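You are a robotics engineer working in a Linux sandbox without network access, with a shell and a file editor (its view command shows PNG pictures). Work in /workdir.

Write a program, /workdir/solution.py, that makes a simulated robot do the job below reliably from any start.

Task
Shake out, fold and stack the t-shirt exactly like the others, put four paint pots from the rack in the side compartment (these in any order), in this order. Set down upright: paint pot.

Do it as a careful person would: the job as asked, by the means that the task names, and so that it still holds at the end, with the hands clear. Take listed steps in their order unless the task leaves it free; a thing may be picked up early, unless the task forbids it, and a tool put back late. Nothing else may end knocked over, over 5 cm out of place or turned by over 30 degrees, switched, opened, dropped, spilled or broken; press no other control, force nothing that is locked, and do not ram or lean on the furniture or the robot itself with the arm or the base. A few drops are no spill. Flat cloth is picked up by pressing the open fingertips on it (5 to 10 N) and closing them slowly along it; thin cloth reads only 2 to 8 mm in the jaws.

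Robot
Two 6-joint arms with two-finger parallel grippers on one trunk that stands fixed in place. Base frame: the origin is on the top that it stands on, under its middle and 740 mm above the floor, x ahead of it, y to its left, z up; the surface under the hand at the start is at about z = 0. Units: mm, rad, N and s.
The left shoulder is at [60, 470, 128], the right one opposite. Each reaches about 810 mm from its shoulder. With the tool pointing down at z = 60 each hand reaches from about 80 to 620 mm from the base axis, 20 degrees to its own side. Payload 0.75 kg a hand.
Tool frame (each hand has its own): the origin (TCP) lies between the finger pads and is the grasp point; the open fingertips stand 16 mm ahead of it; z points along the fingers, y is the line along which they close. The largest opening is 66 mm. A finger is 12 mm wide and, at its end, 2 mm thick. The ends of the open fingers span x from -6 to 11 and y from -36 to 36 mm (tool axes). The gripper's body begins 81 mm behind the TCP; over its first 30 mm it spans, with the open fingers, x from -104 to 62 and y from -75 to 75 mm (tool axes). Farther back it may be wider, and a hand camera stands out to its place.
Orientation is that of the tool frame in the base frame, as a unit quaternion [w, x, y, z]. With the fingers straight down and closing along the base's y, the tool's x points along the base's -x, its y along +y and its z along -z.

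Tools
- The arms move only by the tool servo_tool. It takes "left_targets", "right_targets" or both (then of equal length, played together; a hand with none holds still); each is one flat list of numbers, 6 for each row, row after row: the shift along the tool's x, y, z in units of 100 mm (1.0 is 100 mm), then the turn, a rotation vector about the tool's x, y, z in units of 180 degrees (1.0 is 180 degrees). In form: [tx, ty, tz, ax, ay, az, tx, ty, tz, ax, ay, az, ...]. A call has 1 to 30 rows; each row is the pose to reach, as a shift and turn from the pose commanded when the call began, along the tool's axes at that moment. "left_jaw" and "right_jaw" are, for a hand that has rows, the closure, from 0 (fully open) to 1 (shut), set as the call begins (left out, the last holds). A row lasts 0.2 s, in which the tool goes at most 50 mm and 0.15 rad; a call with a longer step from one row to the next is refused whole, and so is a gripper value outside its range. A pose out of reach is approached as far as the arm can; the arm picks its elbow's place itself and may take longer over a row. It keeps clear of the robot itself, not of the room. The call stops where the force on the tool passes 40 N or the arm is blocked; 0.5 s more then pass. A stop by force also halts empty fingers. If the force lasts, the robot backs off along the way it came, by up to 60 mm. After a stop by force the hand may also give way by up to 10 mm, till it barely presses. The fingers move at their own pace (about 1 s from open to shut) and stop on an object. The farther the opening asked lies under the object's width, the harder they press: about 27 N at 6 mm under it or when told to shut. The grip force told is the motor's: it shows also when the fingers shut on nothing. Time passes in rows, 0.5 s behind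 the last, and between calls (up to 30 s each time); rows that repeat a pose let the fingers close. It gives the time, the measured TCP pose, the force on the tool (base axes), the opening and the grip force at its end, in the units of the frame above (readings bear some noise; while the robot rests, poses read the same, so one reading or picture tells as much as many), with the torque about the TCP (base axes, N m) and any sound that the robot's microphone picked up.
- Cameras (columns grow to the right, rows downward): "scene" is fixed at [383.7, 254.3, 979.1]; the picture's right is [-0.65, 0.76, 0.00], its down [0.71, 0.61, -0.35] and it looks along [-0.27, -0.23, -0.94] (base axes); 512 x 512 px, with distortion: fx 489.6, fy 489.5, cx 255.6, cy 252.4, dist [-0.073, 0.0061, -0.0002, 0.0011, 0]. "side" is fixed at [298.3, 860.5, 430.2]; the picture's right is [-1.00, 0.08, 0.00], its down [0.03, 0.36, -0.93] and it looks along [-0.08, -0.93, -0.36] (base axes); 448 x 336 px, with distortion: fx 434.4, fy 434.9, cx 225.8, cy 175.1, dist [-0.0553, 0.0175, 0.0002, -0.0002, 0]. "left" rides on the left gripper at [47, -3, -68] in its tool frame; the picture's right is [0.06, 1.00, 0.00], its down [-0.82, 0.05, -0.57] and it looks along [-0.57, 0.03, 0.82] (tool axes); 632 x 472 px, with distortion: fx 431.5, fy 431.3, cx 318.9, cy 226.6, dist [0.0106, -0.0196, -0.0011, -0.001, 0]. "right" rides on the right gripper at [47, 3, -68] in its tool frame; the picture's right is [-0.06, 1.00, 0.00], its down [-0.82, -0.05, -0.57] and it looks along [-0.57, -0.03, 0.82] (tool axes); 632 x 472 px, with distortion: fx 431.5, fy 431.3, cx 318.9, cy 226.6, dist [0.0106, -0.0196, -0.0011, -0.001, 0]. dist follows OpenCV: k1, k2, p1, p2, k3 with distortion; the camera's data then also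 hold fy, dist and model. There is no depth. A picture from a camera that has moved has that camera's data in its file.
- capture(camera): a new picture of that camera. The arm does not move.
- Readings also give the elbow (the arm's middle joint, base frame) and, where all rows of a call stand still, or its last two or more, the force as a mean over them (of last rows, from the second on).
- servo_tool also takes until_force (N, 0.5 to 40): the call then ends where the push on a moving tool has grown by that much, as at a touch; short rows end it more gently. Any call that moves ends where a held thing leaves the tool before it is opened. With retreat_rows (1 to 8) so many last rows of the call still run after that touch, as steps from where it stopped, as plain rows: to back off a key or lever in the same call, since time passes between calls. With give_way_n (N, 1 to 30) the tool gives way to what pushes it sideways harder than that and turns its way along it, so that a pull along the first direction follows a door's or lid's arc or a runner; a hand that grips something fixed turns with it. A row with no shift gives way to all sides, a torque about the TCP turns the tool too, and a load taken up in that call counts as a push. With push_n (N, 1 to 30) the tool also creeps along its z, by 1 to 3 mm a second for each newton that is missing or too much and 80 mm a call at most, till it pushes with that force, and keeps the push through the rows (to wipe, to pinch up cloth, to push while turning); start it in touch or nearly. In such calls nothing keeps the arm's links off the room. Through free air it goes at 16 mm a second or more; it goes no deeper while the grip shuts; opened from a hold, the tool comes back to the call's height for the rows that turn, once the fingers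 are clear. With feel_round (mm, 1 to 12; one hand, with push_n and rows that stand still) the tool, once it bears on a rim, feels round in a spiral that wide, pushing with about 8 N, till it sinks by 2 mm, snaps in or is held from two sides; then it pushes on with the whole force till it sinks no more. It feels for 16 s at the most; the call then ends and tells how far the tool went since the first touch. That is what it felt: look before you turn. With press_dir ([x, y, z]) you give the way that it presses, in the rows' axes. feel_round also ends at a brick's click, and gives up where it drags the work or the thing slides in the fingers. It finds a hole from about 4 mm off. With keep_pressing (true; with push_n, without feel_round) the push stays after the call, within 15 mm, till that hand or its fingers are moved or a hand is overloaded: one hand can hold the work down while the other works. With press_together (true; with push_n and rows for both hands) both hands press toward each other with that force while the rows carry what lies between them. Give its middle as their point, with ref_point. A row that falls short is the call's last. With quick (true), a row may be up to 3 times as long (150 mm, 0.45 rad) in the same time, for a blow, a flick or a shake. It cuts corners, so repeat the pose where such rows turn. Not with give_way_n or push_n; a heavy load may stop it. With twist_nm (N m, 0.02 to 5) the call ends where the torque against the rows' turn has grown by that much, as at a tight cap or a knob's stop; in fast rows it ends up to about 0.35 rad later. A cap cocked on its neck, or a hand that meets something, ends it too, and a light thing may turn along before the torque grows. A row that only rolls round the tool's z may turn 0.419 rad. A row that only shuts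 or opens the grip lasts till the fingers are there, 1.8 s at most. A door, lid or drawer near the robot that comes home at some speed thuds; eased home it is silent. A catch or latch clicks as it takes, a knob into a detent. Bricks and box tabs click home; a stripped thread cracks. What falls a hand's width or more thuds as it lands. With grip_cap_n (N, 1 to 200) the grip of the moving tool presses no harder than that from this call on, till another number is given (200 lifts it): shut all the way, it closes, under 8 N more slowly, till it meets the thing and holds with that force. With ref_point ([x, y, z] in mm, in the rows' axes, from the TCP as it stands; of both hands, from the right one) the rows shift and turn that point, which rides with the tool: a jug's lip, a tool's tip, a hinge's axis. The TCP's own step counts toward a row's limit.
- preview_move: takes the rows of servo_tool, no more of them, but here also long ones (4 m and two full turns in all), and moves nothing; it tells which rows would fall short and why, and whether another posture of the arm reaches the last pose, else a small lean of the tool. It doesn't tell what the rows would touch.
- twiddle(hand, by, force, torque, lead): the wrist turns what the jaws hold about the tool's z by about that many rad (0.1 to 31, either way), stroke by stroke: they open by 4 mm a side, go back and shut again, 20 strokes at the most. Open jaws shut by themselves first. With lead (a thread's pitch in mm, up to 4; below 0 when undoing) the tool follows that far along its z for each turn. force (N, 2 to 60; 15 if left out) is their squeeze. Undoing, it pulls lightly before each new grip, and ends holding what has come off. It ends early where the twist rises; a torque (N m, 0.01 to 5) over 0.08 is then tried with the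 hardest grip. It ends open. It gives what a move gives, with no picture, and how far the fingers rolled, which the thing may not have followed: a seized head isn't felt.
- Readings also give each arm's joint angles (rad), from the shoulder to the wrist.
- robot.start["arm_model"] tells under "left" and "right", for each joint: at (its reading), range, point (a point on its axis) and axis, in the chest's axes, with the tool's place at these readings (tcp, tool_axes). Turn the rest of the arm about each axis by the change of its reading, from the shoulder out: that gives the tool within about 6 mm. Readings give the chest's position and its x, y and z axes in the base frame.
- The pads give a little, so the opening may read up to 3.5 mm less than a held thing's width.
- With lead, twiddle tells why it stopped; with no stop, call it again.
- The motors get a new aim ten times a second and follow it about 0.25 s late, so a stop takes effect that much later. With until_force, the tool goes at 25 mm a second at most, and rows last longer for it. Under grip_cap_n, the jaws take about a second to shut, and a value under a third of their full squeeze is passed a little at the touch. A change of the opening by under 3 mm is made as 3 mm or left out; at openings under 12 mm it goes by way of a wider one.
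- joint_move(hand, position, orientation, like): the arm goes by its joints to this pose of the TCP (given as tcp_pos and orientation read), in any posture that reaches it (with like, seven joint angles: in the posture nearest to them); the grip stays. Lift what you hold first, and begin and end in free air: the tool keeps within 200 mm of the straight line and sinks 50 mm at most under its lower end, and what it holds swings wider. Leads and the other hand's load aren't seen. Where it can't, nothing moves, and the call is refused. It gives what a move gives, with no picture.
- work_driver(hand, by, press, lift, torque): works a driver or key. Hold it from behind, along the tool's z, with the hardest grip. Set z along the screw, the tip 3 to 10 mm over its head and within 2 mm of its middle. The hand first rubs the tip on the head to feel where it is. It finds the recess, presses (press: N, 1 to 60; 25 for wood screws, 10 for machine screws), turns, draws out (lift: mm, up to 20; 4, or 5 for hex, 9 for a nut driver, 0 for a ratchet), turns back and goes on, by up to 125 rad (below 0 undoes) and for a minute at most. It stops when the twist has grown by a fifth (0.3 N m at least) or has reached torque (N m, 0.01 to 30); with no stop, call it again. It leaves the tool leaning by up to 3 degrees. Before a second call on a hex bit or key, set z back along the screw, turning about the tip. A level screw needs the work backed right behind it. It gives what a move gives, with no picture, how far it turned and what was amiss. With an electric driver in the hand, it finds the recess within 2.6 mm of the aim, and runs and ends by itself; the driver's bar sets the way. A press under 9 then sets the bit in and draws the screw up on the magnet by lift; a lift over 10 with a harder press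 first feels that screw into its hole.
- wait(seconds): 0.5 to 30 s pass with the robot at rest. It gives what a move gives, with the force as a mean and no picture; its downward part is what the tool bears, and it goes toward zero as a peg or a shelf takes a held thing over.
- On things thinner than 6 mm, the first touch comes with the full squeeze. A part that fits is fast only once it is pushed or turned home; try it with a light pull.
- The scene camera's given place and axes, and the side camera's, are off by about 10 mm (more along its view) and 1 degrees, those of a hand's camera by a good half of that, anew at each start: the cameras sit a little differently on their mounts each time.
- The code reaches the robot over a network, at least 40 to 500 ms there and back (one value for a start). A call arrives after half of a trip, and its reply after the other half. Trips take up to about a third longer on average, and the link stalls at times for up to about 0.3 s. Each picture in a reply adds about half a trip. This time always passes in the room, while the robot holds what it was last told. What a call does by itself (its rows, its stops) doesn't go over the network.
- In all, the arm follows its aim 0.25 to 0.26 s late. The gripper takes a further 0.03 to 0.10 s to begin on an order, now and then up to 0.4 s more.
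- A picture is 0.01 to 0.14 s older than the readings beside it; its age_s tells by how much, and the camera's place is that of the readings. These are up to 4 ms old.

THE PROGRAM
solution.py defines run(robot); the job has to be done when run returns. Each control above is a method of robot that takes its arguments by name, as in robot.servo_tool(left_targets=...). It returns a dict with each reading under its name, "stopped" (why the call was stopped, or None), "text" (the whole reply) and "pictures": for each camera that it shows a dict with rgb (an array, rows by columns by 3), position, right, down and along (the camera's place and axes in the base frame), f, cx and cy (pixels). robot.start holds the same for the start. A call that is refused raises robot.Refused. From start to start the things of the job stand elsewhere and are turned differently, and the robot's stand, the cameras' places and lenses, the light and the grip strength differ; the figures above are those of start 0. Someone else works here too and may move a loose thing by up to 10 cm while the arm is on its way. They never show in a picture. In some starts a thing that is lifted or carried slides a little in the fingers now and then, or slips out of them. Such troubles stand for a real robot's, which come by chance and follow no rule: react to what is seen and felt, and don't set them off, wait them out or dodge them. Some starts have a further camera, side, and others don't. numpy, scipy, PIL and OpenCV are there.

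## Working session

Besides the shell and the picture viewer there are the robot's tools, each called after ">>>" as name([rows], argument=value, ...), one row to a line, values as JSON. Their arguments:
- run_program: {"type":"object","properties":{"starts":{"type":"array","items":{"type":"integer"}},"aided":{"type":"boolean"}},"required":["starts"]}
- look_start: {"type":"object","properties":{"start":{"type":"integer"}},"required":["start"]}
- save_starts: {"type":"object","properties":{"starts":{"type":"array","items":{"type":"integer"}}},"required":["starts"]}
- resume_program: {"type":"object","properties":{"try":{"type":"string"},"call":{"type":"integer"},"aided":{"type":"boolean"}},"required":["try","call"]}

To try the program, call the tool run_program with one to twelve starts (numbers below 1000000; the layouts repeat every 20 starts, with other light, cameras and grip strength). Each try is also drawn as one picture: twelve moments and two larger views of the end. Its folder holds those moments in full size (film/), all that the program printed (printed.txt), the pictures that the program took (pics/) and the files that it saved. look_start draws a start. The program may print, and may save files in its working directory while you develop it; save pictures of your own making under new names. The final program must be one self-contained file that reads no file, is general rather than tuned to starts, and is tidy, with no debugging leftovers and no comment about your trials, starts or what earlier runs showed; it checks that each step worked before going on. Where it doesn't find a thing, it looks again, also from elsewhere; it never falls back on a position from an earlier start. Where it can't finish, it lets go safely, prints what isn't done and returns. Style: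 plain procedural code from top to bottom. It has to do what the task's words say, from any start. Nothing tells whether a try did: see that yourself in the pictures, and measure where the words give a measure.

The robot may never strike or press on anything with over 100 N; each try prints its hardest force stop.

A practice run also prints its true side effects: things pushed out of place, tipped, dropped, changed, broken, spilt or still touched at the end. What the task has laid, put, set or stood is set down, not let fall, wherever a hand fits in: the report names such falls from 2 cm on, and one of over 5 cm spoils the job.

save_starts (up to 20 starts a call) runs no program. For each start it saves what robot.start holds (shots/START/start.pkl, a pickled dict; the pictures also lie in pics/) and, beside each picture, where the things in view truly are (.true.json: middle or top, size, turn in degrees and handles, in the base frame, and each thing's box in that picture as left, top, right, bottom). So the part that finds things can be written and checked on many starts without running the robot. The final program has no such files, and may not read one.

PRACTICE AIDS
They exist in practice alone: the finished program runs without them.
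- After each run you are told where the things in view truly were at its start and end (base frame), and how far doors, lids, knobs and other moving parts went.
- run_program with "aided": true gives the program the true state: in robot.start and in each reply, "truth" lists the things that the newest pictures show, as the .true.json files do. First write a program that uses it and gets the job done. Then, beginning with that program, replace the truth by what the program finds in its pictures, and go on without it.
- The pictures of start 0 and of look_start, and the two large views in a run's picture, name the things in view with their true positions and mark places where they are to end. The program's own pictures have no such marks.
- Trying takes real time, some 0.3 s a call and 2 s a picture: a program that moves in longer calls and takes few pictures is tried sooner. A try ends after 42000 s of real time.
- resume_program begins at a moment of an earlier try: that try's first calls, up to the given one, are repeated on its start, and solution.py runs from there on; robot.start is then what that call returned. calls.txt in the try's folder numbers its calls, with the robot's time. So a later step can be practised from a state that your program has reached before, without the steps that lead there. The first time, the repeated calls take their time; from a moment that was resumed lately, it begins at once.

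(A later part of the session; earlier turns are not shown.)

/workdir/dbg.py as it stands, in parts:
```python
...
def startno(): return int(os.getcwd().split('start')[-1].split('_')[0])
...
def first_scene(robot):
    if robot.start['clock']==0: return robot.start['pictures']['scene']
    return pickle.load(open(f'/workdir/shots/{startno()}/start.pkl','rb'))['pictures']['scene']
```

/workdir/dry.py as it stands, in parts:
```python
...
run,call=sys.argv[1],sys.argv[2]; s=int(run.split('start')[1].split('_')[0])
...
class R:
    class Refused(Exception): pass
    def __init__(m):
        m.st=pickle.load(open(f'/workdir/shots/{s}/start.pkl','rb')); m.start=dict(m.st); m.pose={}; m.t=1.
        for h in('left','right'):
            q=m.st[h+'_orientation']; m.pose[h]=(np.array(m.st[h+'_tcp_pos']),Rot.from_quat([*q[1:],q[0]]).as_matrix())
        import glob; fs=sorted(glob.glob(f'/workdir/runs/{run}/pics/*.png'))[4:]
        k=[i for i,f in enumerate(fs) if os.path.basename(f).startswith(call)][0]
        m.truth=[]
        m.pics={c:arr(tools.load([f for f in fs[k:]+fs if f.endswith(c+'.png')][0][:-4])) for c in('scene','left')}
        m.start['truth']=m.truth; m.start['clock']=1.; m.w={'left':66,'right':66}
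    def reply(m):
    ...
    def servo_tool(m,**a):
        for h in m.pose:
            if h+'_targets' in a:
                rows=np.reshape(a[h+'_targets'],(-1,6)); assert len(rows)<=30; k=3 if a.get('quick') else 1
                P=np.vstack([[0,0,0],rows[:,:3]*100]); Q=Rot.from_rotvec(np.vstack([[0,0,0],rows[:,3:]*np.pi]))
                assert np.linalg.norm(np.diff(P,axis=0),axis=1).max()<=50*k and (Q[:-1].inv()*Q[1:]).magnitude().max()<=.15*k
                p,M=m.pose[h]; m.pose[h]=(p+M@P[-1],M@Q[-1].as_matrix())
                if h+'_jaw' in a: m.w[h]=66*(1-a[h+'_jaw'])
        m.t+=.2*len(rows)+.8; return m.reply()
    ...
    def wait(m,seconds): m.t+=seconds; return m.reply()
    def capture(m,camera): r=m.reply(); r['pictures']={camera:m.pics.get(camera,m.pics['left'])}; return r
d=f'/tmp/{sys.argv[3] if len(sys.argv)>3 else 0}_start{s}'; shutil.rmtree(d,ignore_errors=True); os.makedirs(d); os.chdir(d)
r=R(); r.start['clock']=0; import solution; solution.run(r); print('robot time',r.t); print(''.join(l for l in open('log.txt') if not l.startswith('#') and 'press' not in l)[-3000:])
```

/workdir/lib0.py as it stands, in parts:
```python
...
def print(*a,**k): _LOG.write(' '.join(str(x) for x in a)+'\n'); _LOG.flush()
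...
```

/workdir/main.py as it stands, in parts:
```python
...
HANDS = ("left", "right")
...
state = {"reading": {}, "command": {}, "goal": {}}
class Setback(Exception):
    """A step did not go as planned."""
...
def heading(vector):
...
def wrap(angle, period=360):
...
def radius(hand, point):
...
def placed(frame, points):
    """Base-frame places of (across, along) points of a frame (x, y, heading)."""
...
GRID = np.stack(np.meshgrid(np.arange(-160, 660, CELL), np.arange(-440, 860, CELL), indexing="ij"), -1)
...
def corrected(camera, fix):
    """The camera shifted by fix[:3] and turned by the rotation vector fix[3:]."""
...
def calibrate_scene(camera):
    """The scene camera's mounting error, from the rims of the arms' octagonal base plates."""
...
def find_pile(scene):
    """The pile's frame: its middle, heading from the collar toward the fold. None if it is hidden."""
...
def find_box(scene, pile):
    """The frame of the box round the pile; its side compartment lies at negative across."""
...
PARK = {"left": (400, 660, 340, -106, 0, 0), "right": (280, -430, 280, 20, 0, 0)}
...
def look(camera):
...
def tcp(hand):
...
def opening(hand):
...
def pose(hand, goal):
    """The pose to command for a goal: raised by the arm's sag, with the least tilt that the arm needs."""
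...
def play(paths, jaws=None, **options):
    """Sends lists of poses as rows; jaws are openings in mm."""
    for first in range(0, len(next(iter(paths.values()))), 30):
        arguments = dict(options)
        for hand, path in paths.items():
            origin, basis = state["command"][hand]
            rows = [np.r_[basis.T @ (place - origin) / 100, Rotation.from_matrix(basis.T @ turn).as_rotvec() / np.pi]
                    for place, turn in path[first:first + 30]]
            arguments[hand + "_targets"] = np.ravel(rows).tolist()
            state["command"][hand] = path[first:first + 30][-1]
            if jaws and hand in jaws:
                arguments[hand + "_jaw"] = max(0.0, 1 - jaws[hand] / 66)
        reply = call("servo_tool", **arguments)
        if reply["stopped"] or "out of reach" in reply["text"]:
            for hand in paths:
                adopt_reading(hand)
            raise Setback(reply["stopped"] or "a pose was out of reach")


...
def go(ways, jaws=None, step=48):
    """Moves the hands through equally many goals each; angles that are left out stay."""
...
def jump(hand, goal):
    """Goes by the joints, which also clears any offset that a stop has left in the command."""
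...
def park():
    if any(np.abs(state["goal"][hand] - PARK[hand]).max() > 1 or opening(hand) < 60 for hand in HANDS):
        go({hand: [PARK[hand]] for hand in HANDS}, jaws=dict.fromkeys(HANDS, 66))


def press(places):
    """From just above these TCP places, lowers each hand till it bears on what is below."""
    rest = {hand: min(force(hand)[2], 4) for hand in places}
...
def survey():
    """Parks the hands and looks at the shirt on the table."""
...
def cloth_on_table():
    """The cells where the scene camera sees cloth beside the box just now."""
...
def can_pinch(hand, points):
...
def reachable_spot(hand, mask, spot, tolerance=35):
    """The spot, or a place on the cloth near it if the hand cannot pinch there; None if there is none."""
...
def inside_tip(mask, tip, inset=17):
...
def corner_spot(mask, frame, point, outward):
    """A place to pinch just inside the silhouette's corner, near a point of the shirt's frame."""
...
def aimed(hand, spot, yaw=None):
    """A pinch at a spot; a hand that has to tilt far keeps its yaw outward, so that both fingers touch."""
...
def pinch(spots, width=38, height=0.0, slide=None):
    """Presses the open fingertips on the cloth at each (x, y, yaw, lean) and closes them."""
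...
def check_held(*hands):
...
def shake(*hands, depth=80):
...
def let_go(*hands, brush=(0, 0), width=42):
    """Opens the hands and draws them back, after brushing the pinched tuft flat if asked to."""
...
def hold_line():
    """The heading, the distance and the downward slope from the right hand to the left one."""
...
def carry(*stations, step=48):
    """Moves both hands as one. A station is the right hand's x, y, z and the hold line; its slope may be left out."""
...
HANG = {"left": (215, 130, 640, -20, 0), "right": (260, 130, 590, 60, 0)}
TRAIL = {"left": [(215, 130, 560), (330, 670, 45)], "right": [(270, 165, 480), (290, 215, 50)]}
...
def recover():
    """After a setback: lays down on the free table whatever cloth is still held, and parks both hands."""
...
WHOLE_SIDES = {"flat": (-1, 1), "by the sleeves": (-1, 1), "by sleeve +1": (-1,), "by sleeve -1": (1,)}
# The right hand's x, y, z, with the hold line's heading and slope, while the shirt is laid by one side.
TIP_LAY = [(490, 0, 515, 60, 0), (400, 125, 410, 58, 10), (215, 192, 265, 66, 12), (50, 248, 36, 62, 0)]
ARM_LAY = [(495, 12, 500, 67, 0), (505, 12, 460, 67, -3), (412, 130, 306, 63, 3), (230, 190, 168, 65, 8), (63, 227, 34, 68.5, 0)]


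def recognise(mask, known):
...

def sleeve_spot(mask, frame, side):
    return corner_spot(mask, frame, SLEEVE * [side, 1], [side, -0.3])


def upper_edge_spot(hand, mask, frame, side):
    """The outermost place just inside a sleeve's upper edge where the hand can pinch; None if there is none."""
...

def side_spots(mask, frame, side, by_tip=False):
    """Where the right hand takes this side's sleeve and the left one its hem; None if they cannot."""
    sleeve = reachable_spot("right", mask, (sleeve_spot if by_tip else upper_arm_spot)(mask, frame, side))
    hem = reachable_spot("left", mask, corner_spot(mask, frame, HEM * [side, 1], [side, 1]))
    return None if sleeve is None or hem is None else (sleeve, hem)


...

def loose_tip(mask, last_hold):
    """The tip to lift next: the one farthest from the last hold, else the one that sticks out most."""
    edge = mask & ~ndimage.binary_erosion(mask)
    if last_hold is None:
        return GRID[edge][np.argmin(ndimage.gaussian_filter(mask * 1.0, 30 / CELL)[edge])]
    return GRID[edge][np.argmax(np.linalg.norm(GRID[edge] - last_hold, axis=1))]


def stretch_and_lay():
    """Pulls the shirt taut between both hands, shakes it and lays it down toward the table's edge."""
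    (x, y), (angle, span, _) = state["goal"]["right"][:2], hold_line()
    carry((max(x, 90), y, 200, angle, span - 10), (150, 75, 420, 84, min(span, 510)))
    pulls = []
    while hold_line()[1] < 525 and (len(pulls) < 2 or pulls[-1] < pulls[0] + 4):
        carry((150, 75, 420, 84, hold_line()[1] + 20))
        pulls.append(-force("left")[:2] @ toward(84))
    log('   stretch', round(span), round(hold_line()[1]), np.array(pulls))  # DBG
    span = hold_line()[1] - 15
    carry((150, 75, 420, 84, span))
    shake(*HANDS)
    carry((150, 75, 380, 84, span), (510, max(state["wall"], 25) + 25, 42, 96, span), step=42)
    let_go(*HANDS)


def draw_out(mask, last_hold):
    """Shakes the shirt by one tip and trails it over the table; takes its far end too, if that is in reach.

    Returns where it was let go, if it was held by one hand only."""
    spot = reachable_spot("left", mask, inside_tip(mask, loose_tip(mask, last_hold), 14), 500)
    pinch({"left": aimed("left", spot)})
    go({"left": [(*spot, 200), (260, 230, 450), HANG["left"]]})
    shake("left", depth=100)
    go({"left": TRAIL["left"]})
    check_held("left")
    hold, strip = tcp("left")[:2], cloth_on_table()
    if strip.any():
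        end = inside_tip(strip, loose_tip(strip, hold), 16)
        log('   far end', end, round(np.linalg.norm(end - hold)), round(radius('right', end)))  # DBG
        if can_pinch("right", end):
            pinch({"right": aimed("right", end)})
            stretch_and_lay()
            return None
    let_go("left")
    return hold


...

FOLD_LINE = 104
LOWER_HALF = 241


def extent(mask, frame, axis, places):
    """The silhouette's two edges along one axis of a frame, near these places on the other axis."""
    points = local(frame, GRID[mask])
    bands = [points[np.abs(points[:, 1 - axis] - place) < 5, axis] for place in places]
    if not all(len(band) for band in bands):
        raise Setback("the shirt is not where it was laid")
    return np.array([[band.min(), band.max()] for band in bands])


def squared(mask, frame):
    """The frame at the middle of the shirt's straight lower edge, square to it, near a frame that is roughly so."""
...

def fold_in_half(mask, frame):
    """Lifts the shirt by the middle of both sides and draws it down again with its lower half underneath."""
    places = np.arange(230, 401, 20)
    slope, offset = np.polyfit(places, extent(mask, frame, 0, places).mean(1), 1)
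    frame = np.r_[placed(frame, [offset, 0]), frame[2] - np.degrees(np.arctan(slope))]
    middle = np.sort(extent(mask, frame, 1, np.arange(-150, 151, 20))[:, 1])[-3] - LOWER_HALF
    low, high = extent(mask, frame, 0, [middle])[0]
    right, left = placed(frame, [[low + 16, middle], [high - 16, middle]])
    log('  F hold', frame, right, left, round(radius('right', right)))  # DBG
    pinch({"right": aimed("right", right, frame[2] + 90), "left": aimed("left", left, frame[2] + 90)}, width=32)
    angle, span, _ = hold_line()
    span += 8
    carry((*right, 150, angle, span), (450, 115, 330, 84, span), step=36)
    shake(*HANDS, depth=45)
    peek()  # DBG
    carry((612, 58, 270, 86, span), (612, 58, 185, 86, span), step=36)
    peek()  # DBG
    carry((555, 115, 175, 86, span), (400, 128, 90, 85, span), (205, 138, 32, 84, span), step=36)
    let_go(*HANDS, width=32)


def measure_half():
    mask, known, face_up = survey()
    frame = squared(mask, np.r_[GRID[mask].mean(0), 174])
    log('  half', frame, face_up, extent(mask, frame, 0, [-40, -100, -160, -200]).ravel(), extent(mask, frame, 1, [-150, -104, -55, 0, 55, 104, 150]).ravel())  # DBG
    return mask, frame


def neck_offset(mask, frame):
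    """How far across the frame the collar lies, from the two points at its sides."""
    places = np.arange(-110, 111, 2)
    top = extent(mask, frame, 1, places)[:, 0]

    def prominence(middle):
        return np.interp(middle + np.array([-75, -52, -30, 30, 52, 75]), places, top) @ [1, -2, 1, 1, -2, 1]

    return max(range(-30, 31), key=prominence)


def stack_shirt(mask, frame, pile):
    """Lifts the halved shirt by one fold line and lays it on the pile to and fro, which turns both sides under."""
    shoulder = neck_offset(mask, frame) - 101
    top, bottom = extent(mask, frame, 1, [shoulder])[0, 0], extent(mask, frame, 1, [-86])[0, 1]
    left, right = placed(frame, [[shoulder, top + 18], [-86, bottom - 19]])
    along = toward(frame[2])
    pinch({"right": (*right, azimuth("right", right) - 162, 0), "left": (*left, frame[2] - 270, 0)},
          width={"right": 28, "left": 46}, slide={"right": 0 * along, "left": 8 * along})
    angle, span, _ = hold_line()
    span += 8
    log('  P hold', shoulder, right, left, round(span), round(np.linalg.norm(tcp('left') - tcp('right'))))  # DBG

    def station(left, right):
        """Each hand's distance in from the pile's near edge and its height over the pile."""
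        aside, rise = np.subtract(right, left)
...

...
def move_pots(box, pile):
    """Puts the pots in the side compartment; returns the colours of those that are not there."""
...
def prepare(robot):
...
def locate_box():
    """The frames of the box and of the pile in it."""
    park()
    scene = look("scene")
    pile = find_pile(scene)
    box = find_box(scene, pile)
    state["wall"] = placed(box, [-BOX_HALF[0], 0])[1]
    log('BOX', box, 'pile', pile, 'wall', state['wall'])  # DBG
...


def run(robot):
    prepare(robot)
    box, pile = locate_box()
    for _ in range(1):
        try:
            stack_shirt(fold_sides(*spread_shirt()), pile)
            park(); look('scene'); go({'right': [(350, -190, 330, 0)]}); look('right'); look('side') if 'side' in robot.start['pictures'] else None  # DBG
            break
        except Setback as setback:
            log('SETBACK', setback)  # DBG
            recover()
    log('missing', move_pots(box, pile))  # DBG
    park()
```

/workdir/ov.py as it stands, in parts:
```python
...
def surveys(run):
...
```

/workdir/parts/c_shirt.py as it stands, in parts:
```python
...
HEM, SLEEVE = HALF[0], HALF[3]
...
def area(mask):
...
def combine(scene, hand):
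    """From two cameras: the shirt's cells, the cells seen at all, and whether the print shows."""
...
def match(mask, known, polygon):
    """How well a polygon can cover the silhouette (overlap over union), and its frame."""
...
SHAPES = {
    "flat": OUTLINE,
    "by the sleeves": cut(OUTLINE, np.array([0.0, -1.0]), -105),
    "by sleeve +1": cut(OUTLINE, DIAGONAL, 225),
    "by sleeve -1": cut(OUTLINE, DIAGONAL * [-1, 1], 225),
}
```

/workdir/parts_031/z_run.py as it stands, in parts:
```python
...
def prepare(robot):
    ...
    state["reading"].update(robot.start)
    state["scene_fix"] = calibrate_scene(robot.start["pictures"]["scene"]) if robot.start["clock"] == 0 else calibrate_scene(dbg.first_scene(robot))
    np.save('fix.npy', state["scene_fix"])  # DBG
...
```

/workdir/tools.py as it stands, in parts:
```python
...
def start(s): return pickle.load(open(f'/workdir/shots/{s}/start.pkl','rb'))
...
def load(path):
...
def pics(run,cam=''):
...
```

View /workdir/v/a.png

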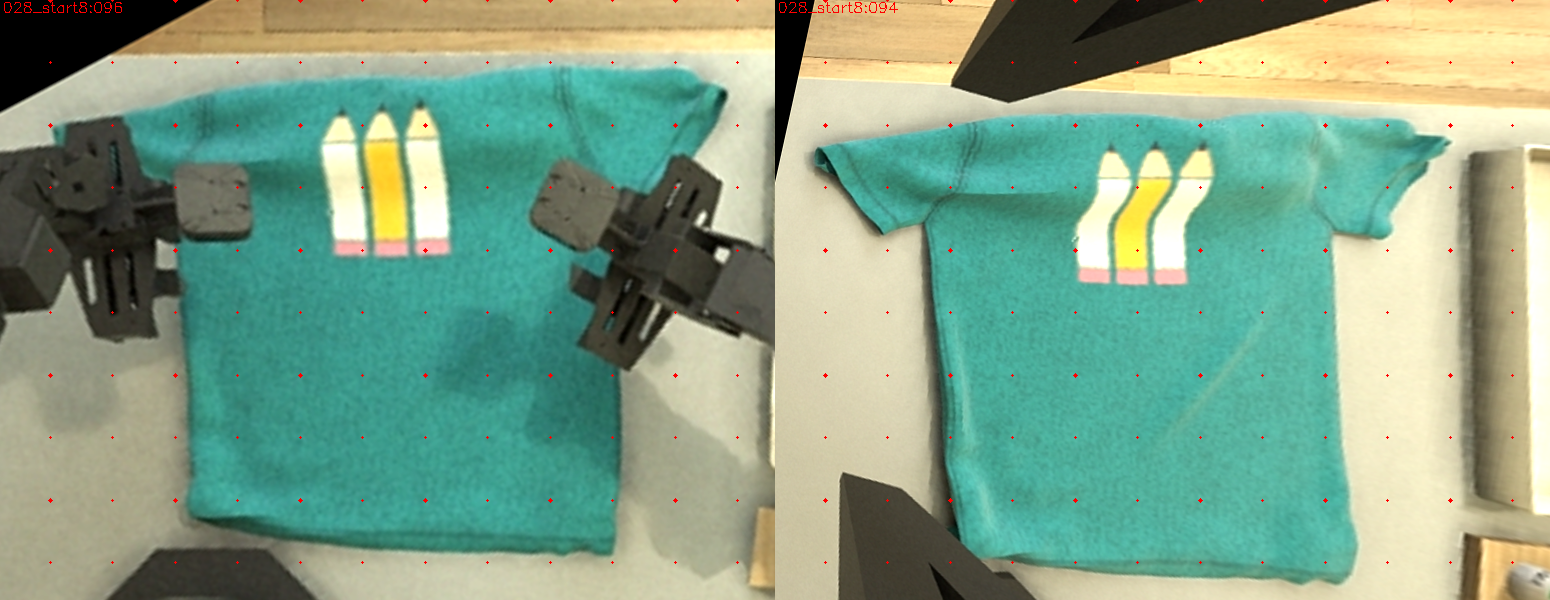

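```bash
cd /workdir && python - <<'E'
def sub(f,a,b):
    s=open(f).read(); assert s.count(a)==1,(f,a,s.count(a)); open(f,'w').write(s.replace(a,b))
def cutout(f,a,b,new=''):
    s=open(f).read(); i=s.index(a); j=s.index(b,i) if b else len(s); open(f,'w').write(s[:i]+new+s[j:])
# motion
sub('parts/e_motion.py','''        if reply["stopped"] or "out of reach" in reply["text"]:
''','''        shortfalls = [float(gap) for gap in re.findall(r"short by ([\\d.]+) mm", reply["text"])]
        if shortfalls: log('  !! short', shortfalls)  # DBG
        if reply["stopped"] or max(shortfalls, default=0) > 20:
''')
sub('parts/e_motion.py','''        go({hand: [PARK[hand]] for hand in HANDS}, jaws=dict.fromkeys(HANDS, 66))
''','''        go({hand: [PARK[hand]] for hand in HANDS}, jaws=dict.fromkeys(HANDS, 66))
    for hand in HANDS:
        if np.linalg.norm(tcp(hand) - PARK[hand][:3]) > 12:
            jump(hand, PARK[hand])
''')
# geometry helpers move to the seeing part
s=open('parts/h_fold.py').read(); i=s.index('def extent'); j=s.index('def fold_in_half'); helpers=s[i:j]
open('parts/h_fold.py','w').write(s[:i]+s[j:])
s=open('parts/c_shirt.py').read().rstrip()+'\n'
s+='''LEAST_FIT = {"flat": 0.76, "by the sleeves": 0.81, "by sleeve +1": 0.83, "by sleeve -1": 0.83}


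def recognise(mask, known):
    """The name and frame of the known shape that the silhouette has; both are None if it has none."""
    if area(mask) < 85000:
        return None, None
    names = ["flat"] if area(mask) > 127000 else ["by sleeve +1", "by sleeve -1"]
    fits = {name: match(mask, known, SHAPES[name]) for name in names + ["by the sleeves"]}
    name = max(fits, key=lambda name: fits[name][0] - LEAST_FIT[name])
    log('   fits', {n: round(f[0], 2) for n, f in fits.items()})  # DBG
    return (name, fits[name][1]) if fits[name][0] > LEAST_FIT[name] else (None, None)


'''+helpers+'''def hem_frame(mask, frame):
    """The frame at the middle of the hem if the shirt's body lies flat with its hem toward the robot, else None."""
    if abs(wrap(frame[2] - 180)) > 22:
        return None
    frame = squared(mask, frame)
    widths = np.diff(extent(mask, frame, 0, np.arange(-200, -40, 30))).ravel()
    hem = extent(mask, frame, 1, np.arange(-140, 141, 20))[:, 1]
    log('   body', frame, np.int32(widths), np.int32(hem), np.int32(extent(mask, frame, 0, [-240])[0]))  # DBG
    return frame if np.abs(widths - 345).max() < 24 and np.abs(hem).max() < 14 else None


'''
open('parts/c_shirt.py','w').write(s)

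f='parts/g_spread.py'
cutout(f,'# The right hand\'s x, y, z, with','def sleeve_spot','''# The right hand's x, y, z, with the hold line's heading and slope, while the shirt is laid by one side.
SIDE_LAY = [(505, 0, 515, 60, 0), (418, 125, 410, 58, 10), (237, 190, 265, 66, 12), (75, 245, 36, 62, 0)]


''')
cutout(f,'def side_spots','def loose_tip','''def by_side(mask, frame, side):
    """Pinches for this side's sleeve in the right hand and its hem in the left; None if they cannot reach."""
    sleeve = reachable_spot("right", mask, sleeve_spot(mask, frame, side), 45)
    hem = reachable_spot("left", mask, corner_spot(mask, frame, HEM * [side, 1], [side, 1]))
    if sleeve is None or hem is None:
        return None
    return {"right": aimed("right", sleeve), "left": aimed("left", hem, heading(hem - sleeve))}


def by_sleeves(mask, frame, side):
    """Pinches for this side's sleeve in the right hand and the other one in the left; None if they cannot reach."""
    right = reachable_spot("right", mask, sleeve_spot(mask, frame, side), 25)
    if right is None:
        right = upper_edge_spot("right", mask, frame, side)
    left = reachable_spot("left", mask, sleeve_spot(mask, frame, -side), 90)
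    if right is None or left is None:
        return None
    return {"right": aimed("right", right), "left": aimed("left", left)}


''')
sub(f,'''    carry((max(x, 90), y, 200, angle, span - 10), (150, 75, 420, 84, min(span, 510)))
''','''    lift = [(max(x, 90), y, 200, angle, span - 10)]
    if angle > 110:
        lift = [(x, y, 170, angle, min(span, 400)), (x - 20, y, 330, angle, 320), (420, 90, 400, 95, 320)]
    carry(*lift, (150, 75, 420, 84, min(span, 510)))
''')
sub(f,'(510, max(state["wall"], 25) + 25, 42, 96, span)','(504, max(state["wall"], 25) + 25, 42, 95, span)')
cutout(f,'def draw_out',None,'''def draw_out(mask, last_hold, both_hands):
    """Shakes the shirt by one tip and trails it over the table; with both hands, takes its far end too.

    Returns where the left hand let go."""
    spot = reachable_spot("left", mask, inside_tip(mask, loose_tip(mask, last_hold), 14), 500)
    if spot is None:
        raise Setback("the shirt is out of reach")
    pinch({"left": aimed("left", spot)})
    go({"left": [(*spot, 200), (260, 230, 450), HANG["left"]]})
    shake("left", depth=100)
    go({"left": TRAIL["left"]})
    check_held("left")
    strip = cloth_on_table()
    end = inside_tip(strip, loose_tip(strip, tcp("left")[:2]), 16) if both_hands and strip.any() else None
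    if end is not None: log('   far end', end, round(np.linalg.norm(end - tcp('left')[:2])), round(radius('right', end)))  # DBG
    if end is not None and can_pinch("right", end):
        pinch({"right": aimed("right", end)})
        stretch_and_lay()
    else:
        let_go("left")
    return tcp("left")[:2]


def lay_by_side():
    """Lifts the shirt by a sleeve and the hem below it, shakes it and draws it flat across the table."""
    (x, y), (angle, span, _) = state["goal"]["right"][:2], hold_line()
    log('   side hold', round(angle), round(span))  # DBG
    taut = min(span, 362)
    carry((x, y, 150, angle, span), (300, 105, 535, 80, taut))
    shake(*HANDS)
    shift = np.clip(state["wall"] - 45, -12, 10)
    path = [(x, y + shift, z, angle, taut, slope) for x, y, z, angle, slope in SIDE_LAY]
    carry(path[0])
    carry(*path[1:], step=42)
    let_go(*HANDS)


def next_move(mask, name, frame, face_up, last_move):
    """The move, the side for the right hand and the pinches that bring a known shape on; None if there is none.

    The shirt keeps its face up if the right hand takes side -1, and is turned over if it takes side +1."""
    right_side = -1 if face_up else 1
    options = [(lay_by_side, side) for side in sorted(WHOLE_SIDES[name], key=lambda side: side != right_side)]
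    sleeves = [(stretch_and_lay, right_side), (stretch_and_lay, -right_side)]
    if last_move is not stretch_and_lay and name != "by sleeve -1":
        options.insert(0, sleeves[0])
    for move, side in options + sleeves:
        pinches = (by_side if move is lay_by_side else by_sleeves)(mask, frame, side)
        if pinches:
            return move, side, pinches
    return None


def spread_shirt():
    """Works the shirt until it lies open and face up; returns its silhouette and the frame at its hem."""
    last_move, last_hold, turned_up = None, None, False
    for _ in range(14):
        try:
            mask, known, print_shows = survey()
            name, frame = recognise(mask, known)
            face_up = print_shows or (turned_up and name == "by the sleeves")
            log('ROUND', name, frame, 'area', area(mask), 'print', state['print'], 'up', face_up)  # DBG
            hem = hem_frame(mask, frame) if face_up and name in ("flat", "by the sleeves") else None
            if hem is not None:
                return mask, hem
            choice = next_move(mask, name, frame, face_up, last_move) if name else None
            if choice:
                last_move, side, pinches = choice
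                log('   move', last_move.__name__, side, {h: np.int32(p).tolist() for h, p in pinches.items()})  # DBG
                pinch(pinches)
                last_move()
                last_hold, turned_up = None, face_up == (side < 0)
            else:
                last_hold = draw_out(mask, last_hold, both_hands=last_move is not None)
                last_move, turned_up = draw_out, False
        except Setback as setback:
            log('SETBACK', setback)  # DBG
            recover()
            last_move, last_hold, turned_up = draw_out, None, False
    raise Setback("the shirt would not lie open")


''')
f='parts/h_fold.py'
sub(f,'FOLD_LINE = 104\nLOWER_HALF = 241','LOWER_HALF = 239')
cutout(f,'def fold_in_half','    log(\'  F hold','''def fold_in_half(mask, frame):
    """Lifts the shirt by the middle of both sides and draws it down again with its lower half underneath."""
    places = np.arange(-200, -100, 15)
    low, high = np.array([-LOWER_HALF, 1]) @ np.polyfit(places, extent(mask, frame, 0, places), 1)
    right, left = placed(frame, [[low + 16, -LOWER_HALF], [high - 16, -LOWER_HALF]])
''')
cutout(f,'def measure_half','def neck_offset','''def measure_half():
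    """The halved shirt's silhouette and the frame at the middle of its fold, if it was folded well."""
    mask, known, face_up = survey()
    frame = squared(mask, np.r_[GRID[mask].mean(0), 174])
    top = -extent(mask, frame, 1, [-165, -150, -104, -55, 0, 55, 104, 150, 165])[:, 0]
    width = np.diff(extent(mask, frame, 0, [-20])[0])[0]
    log('HALF', frame, face_up, state['print'], area(mask), round(width), np.int32(extent(mask, frame, 0, [-40, -100, -160, -200]).ravel()), np.int32(top), neck_offset(mask, frame))  # DBG
    if not face_up or abs(width - 350) > 30 or top.max() > 275:
        raise Setback("the shirt was not folded in half")
    return mask, frame


''')
sub(f,'''    left, right = placed(frame, [[shoulder, top + 18], [-86, bottom - 19]])
''','''    gather = np.clip(2 * (-top - 223) + 14, 26, 50)
    width = min(66, gather + 20)
    left, right = placed(frame, [[shoulder, top + width / 2 - 5], [-86, bottom - 19]])
''')
sub(f,'''width={"right": 28, "left": 46}, slide={"right": 0 * along, "left": 8 * along})''','''width={"right": 28, "left": width}, slide={"right": 0 * along, "left": (gather + 5 - width / 2) * along})''')
sub(f,"log('  P hold', shoulder,","log('  P hold', shoulder, round(top), round(gather), opening('left'), opening('right'),")
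cutout('parts/z_run.py','def run',None,'''def run(robot):
    prepare(robot)
    box, pile = locate_box()
    for _ in range(2):
        try:
            fold_in_half(*spread_shirt())
            half = measure_half()
            box, pile = locate_box()
            stack_shirt(*half, pile)
            park(); log('STACKED'); look('scene'); go({'right': [(200, -200, 330, 0, -6)]}); look('right')  # DBG
            break
        except Setback as setback:
            log('SETBACK', setback)  # DBG
            recover()
    log('missing', move_pots(box, pile))  # DBG
    park()
''')
sub('parts/z_run.py','''    pile = find_pile(scene)
    box = find_box(scene, pile)
''','''    pile = find_pile(scene)
    box = state["box"] = state["box"] if pile is None else find_box(scene, pile)
''')
E
python build.py && python -m pyflakes main.py 2>/dev/null; cat > t16.py <<'E'
import sys,numpy as np,main as M,json; from data import *; from ov import surveys
from multiprocessing import Pool
M.log=lambda *a:None
def one(run):
    out=[]
    for n,a,b,T in surveys(run)[1:]:
        sc=M.corrected(get(a),np.load(f'runs/{run}/fix.npy')); mask,known,up=M.combine(sc,get(b))
        name,fr=M.recognise(mask,known)
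        if not name: continue
        hem=M.hem_frame(mask,fr) if name in('flat','by the sleeves') else None
        c=M.next_move(mask,name,fr,up,M.draw_out)
        out.append(f'{run[9:]} #{n} {name} up={up} hem={hem is not None} '+(f'{c[0].__name__} {c[1]} '+str({h:np.int32(p[:2]).tolist() for h,p in c[2].items()}) if c else 'NONE'))
    return '\n'.join(out)
if __name__=='__main__':
    with Pool(2) as p: print('\n'.join(p.map(one,[f'{sys.argv[1]}_start{s}' for s in sys.argv[2:]])))
E
python t16.py 011 0 1 2 3 4 5 6 7 8 9 10 11 | awk '!/#(1[2-9]|9)[0-9] flat up=False/' | cut -c1-120
```

```text
0 #180 by sleeve +1 up=False hem=False stretch_and_lay 1 {'right': [525, 73], 'left': [194, 402]}
1 #39 by sleeve -1 up=False hem=False lay_by_side 1 {'right': [232, 254], 'left': [526, 81]}
1 #52 flat up=False hem=False stretch_and_lay 1 {'right': [480, 84], 'left': [16, 266]}
1 #74 by sleeve +1 up=False hem=False stretch_and_lay 1 {'right': [536, 83], 'left': [203, 409]}
1 #92 by the sleeves up=False hem=True lay_by_side -1 {'right': [508, 78], 'left': [197, 181]}
1 #111 by the sleeves up=False hem=False stretch_and_lay 1 {'right': [447, 70], 'left': [-5, 262]}
1 #123 by the sleeves up=False hem=False stretch_and_lay 1 {'right': [447, 70], 'left': [-5, 262]}
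1 #135 by the sleeves up=False hem=False stretch_and_lay 1 {'right': [447, 70], 'left': [-5, 262]}
2 #40 by the sleeves up=False hem=False lay_by_side -1 {'right': [531, 96], 'left': [201, 170]}
2 #53 flat up=False hem=False stretch_and_lay 1 {'right': [497, 41], 'left': [36, 241]}
2 #65 flat up=False hem=False stretch_and_lay 1 {'right': [510, 101], 'left': [30, 232]}
2 #78 flat up=False hem=False stretch_and_lay 1 {'right': [496, 134], 'left': [24, 243]}
3 #74 by sleeve -1 up=False hem=False lay_by_side 1 {'right': [215, 215], 'left': [524, 93]}
3 #87 flat up=True hem=False stretch_and_lay -1 {'right': [54, 238], 'left': [473, 109]}
3 #105 flat up=False hem=False stretch_and_lay 1 {'right': [494, 119], 'left': [34, 234]}
3 #127 by sleeve -1 up=False hem=False lay_by_side 1 {'right': [220, 221], 'left': [534, 84]}
3 #156 flat up=True hem=True stretch_and_lay -1 {'right': [522, 86], 'left': [475, 579]}
4 #73 by sleeve +1 up=False hem=False stretch_and_lay 1 {'right': [526, 95], 'left': [198, 392]}
4 #119 flat up=True hem=False stretch_and_lay -1 {'right': [57, 211], 'left': [500, 123]}
5 #29 by the sleeves up=True hem=False stretch_and_lay -1 {'right': [517, 92], 'left': [480, 575]}
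5 #76 by sleeve +1 up=False hem=False stretch_and_lay 1 {'right': [536, 102], 'left': [210, 456]}
5 #93 by the sleeves up=False hem=True lay_by_side -1 {'right': [531, 105], 'left': [207, 224]}
5 #107 by the sleeves up=True hem=False stretch_and_lay -1 {'right': [57, 258], 'left': [480, 93]}
5 #119 flat up=False hem=False stretch_and_lay 1 {'right': [457, 107], 'left': [8, 276]}
6 #29 by the sleeves up=False hem=True lay_by_side -1 {'right': [531, 103], 'left': [221, 240]}
6 #43 flat up=True hem=False stretch_and_lay -1 {'right': [58, 167], 'left': [475, 78]}
6 #56 flat up=False hem=False stretch_and_lay 1 {'right': [459, 67], 'left': [28, 246]}
6 #69 flat up=False hem=False stretch_and_lay 1 {'right': [472, 75], 'left': [12, 235]}
6 #80 flat up=False hem=False NONE
7 #30 by the sleeves up=False hem=False NONE
7 #49 flat up=False hem=False lay_by_side -1 {'right': [492, 136], 'left': [215, 52]}
7 #59 flat up=False hem=False lay_by_side -1 {'right': [486, 99], 'left': [215, 52]}
7 #82 by sleeve -1 up=False hem=False lay_by_side 1 {'right': [210, 203], 'left': [514, 84]}
7 #96 flat up=True hem=False stretch_and_lay -1 {'right': [52, 189], 'left': [458, 74]}
7 #115 flat up=False hem=False stretch_and_lay 1 {'right': [452, 77], 'left': [4, 272]}
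7 #147 flat up=True hem=False stretch_and_lay -1 {'right': [52, 184], 'left': [457, 181]}
8 #30 by sleeve -1 up=False hem=False lay_by_side 1 {'right': [234, 254], 'left': [533, 149]}
8 #50 flat up=True hem=False stretch_and_lay -1 {'right': [58, 200], 'left': [485, 104]}
8 #67 by the sleeves up=True hem=True stretch_and_lay -1 {'right': [519, 79], 'left': [490, 577]}
8 #80 flat up=True hem=False stretch_and_lay -1 {'right': [52, 207], 'left': [467, 62]}
8 #106 flat up=False hem=False stretch_and_lay 1 {'right': [465, 73], 'left': [0, 250]}
8 #117 flat up=False hem=False NONE
9 #40 by sleeve -1 up=True hem=False lay_by_side 1 {'right': [208, 232], 'left': [523, 81]}
9 #53 flat up=False hem=False stretch_and_lay 1 {'right': [480, 106], 'left': [28, 249]}
9 #64 flat up=False hem=False NONE
10 #55 by the sleeves up=False hem=True NONE
10 #65 by the sleeves up=False hem=True lay_by_side -1 {'right': [489, 92], 'left': [193, 254]}
10 #79 by the sleeves up=True hem=False stretch_and_lay -1 {'right': [58, 242], 'left': [475, 87]}
10 #91 by the sleeves up=True hem=False stretch_and_lay -1 {'right': [58, 242], 'left': [475, 87]}
10 #105 by the sleeves up=True hem=False stretch_and_lay -1 {'right': [56, 239], 'left': [475, 87]}
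10 #117 by the sleeves up=True hem=False stretch_and_lay -1 {'right': [56, 239], 'left': [475, 87]}
10 #129 by the sleeves up=True hem=False stretch_and_lay -1 {'right': [56, 239], 'left': [475, 87]}
11 #40 by sleeve -1 up=False hem=False lay_by_side 1 {'right': [245, 171], 'left': [528, 72]}
11 #60 flat up=False hem=False stretch_and_lay 1 {'right': [440, 40], 'left': [10, 248]}
11 #114 by sleeve -1 up=True hem=False lay_by_side 1 {'right': [196, 232], 'left': [519, 76]}
```

```bash
cd /workdir && python - <<'E'
def sub(f,a,b):
    s=open(f).read(); assert s.count(a)==1,(f,a,s.count(a)); open(f,'w').write(s.replace(a,b))
sub('parts/e_motion.py','''    for hand in HANDS:
        if np.linalg.norm(tcp(hand) - PARK[hand][:3]) > 12:
            jump(hand, PARK[hand])
''','''        for hand in HANDS:
            jump(hand, PARK[hand])
''')
sub('parts/c_shirt.py','np.arange(-200, -40, 30)','np.arange(-200, -70, 30)')
sub('parts/c_shirt.py','np.arange(-140, 141, 20))[:, 1]\n    log','np.arange(-130, 131, 20))[:, 1]\n    log')
sub('dbg.py',"    return pickle.load(open(f'/workdir/shots/{startno()}/start.pkl','rb'))['pictures']['scene']","    import glob,data; return data.get(sorted(glob.glob(f'/workdir/runs/*_start{startno()}/pics/000_scene.png'))[0][:-4])")
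sub('parts/z_run.py','''calibrate_scene(robot.start["pictures"]["scene"]) if robot.start["clock"] == 0 else calibrate_scene(dbg.first_scene(robot))''','''calibrate_scene(dbg.first_scene(robot))''')
E
ls runs/011_start3/pics | head -3; python build.py
timeout 300 python dry.py 028_start8 093 0 | cut -c1-200 | tail -22
```

```text
000_left.json
000_left.png
000_right.jsonTraceback (most recent call last):
  File "/workdir/dry.py", line 39, in <module>
    r=R(); r.start['clock']=0; import solution; solution.run(r); print('robot time',r.t); print(''.join(l for l in open('log.txt') if not l.startswith('#') and 'press' not in l)[-3000:])
  File "/workdir/dry.py", line 16, in __init__
    k=[i for i,f in enumerate(fs) if os.path.basename(f).startswith(call)][0]
      ~~~~~~~~~~~~~~~~~~~~~~~~~~~~~~~~~~~~~~~~~~~~~~~~~~~~~~~~~~~~~~~~~~~~^^^
IndexError: list index out of range
```

```bash
cd /workdir && python - <<'E'
s=open('dry.py').read()
i=s.index("        import glob; fs="); j=s.index("        m.start['truth']")
s=s[:i]+'''        import data,ov
        S={n:(a,b) for n,a,b,T in ov.surveys(run)}; m.seq=[S[int(c)] for c in call.split(',')]; m.truth=[]; m.k=0; m.load=data.get
'''+s[j:]
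s=s.replace("r['pictures']={camera:m.pics.get(camera,m.pics['left'])}; return r","a,b=m.seq[min(m.k,len(m.seq)-1)]; r['pictures']={camera:m.load(a if camera=='scene' else b)}; m.k+=camera=='left'; return r")
s=s.replace("m.pose[h]=(p+M@P[-1],M@Q[-1].as_matrix())","m.pose[h]=(p+M@P[-1],M@Q[-1].as_matrix()); W=p+P@M.T; r=np.linalg.norm(W[:,:2]-[60,470 if h=='left' else -470],axis=1); k=np.argmin(r); r[k]<185 and open('log.txt','a').write(f'   NEAR {h} {np.int32(W[k])} r={r[k]:.0f}\\n')")
s=s.replace("m.st=pickle.load(open(f'/workdir/shots/{s}/start.pkl','rb'))","m.st=pickle.load(open(f'/workdir/shots/{s%20}/start.pkl','rb'))")
s=s.replace("import solution; solution.run(r);","import solution; solution.move_pots=lambda *a:[]; solution.check_unmoved=lambda:None; solution.run(r);")
s=s.replace("    def __init__(m):\n","    def __init__(m):\n        os.chdir('/workdir')\n").replace("r=R(); r.start","import dbg; r=R(); os.chdir(d); r.start")
open('dry.py','w').write(s)
E
sed -i "s/open('log.txt','a').write/open(d+'\/log.txt','a').write/" dry.py
timeout 500 python dry.py 011_start8 30,30,80,93,67,67 0 | cut -c1-200 | head -50
```

```text
robot time 259.0
BOX [ 370.3 -151.9   -1.2] pile [ 375.3 -203.    -3. ] wall 19.03
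   fits {'by sleeve +1': 0.8, 'by sleeve -1': 0.91, 'by the sleeves': 0.74}
ROUND by sleeve -1 [300.8 514.3 324.3] area 108028.0 print 44.0 up False
   move lay_by_side 1 {'right': [234, 254, 76, 0], 'left': [533, 149, -19, 0]}
   side hold -17 318
   NEAR left [224 514  37] r=170
   NEAR left [224 514  37] r=170
   NEAR left [224 514  37] r=170
   NEAR left [231 515 181] r=177
   fits {'by sleeve +1': 0.8, 'by sleeve -1': 0.91, 'by the sleeves': 0.74}
ROUND by sleeve -1 [300.8 514.3 324.3] area 108028.0 print 44.0 up False
   move lay_by_side 1 {'right': [234, 254, 76, 0], 'left': [533, 149, -19, 0]}
   side hold -17 318
   NEAR left [224 514  37] r=170
   NEAR left [224 514  37] r=170
   NEAR left [224 514  37] r=170
   NEAR left [231 515 181] r=177
   fits {'flat': 0.9, 'by the sleeves': 0.79}
ROUND flat [189.9  67.5  68.9] area 159484.0 print 10316.0 up True
   move stretch_and_lay -1 {'right': [52, 207, 90, 0], 'left': [467, 62, -44, 0]}
   NEAR left [196 513 421] r=143
   NEAR left [196 513 421] r=143
   NEAR left [198 533 421] r=152
   NEAR left [200 553 421] r=163
   NEAR left [202 572 421] r=176
   stretch 441 541 [0. 0. 0. 0. 0.]
   fits {'flat': 0.92, 'by the sleeves': 0.79}
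ROUND flat [193.9  66.2  69.3] area 161040.0 print 36.0 up False
   move lay_by_side 1 {'right': [458, 84, 54, 0], 'left': [491, 424, -95, 0]}
   side hold 84 345
   fits {'flat': 0.81, 'by the sleeves': 0.9}
ROUND by the sleeves [635.1 345.2 184.3] area 142372.0 print 10560.0 up True
   body [165.7 321.  176.8] [351 348 347 346 345] [ 0  0  0  2  3  4  4  4  3  2  1  0 -2 -1] [-158  192]
  F hold [165.7 321.  176.8] [396.4 165.9] [414.4 486.9] 719
   NEAR left [240 476  33] r=181
   NEAR left [240 476  33] r=181
   NEAR left [240 476  33] r=181
HALF [166.  321.3 175.5] True 10560.0 142372.0 343 [-170  170 -170  177 -163  186 -158  193] [393 393 391 385 373 370 363 355 352] -8
SETBACK the shirt was not folded in half
   fits {'flat': 0.81, 'by the sleeves': 0.9}
ROUND by the sleeves [635.1 345.2 184.3] area 142372.0 print 10560.0 up True
   body [165.7 321.  176.8] [351 348 347 346 345] [ 0  0  0  2  3  4  4  4  3  2  1  0 -2 -1] [-158  192]
  F hold [165.7 321.  176.8] [396.4 165.9] [414.4 486.9] 719
   NEAR left [240 476  33] r=181
   NEAR left [240 476  33] r=181
   NEAR left [240 476  33] r=181
HALF [166.  321.3 175.5] True 10560.0 142372.0 343 [-170  170 -170  177 -163  186 -158  193] [393 393 391 385 373 370 363 355 352] -8
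SETBACK the shirt was not folded in half
missing []
```

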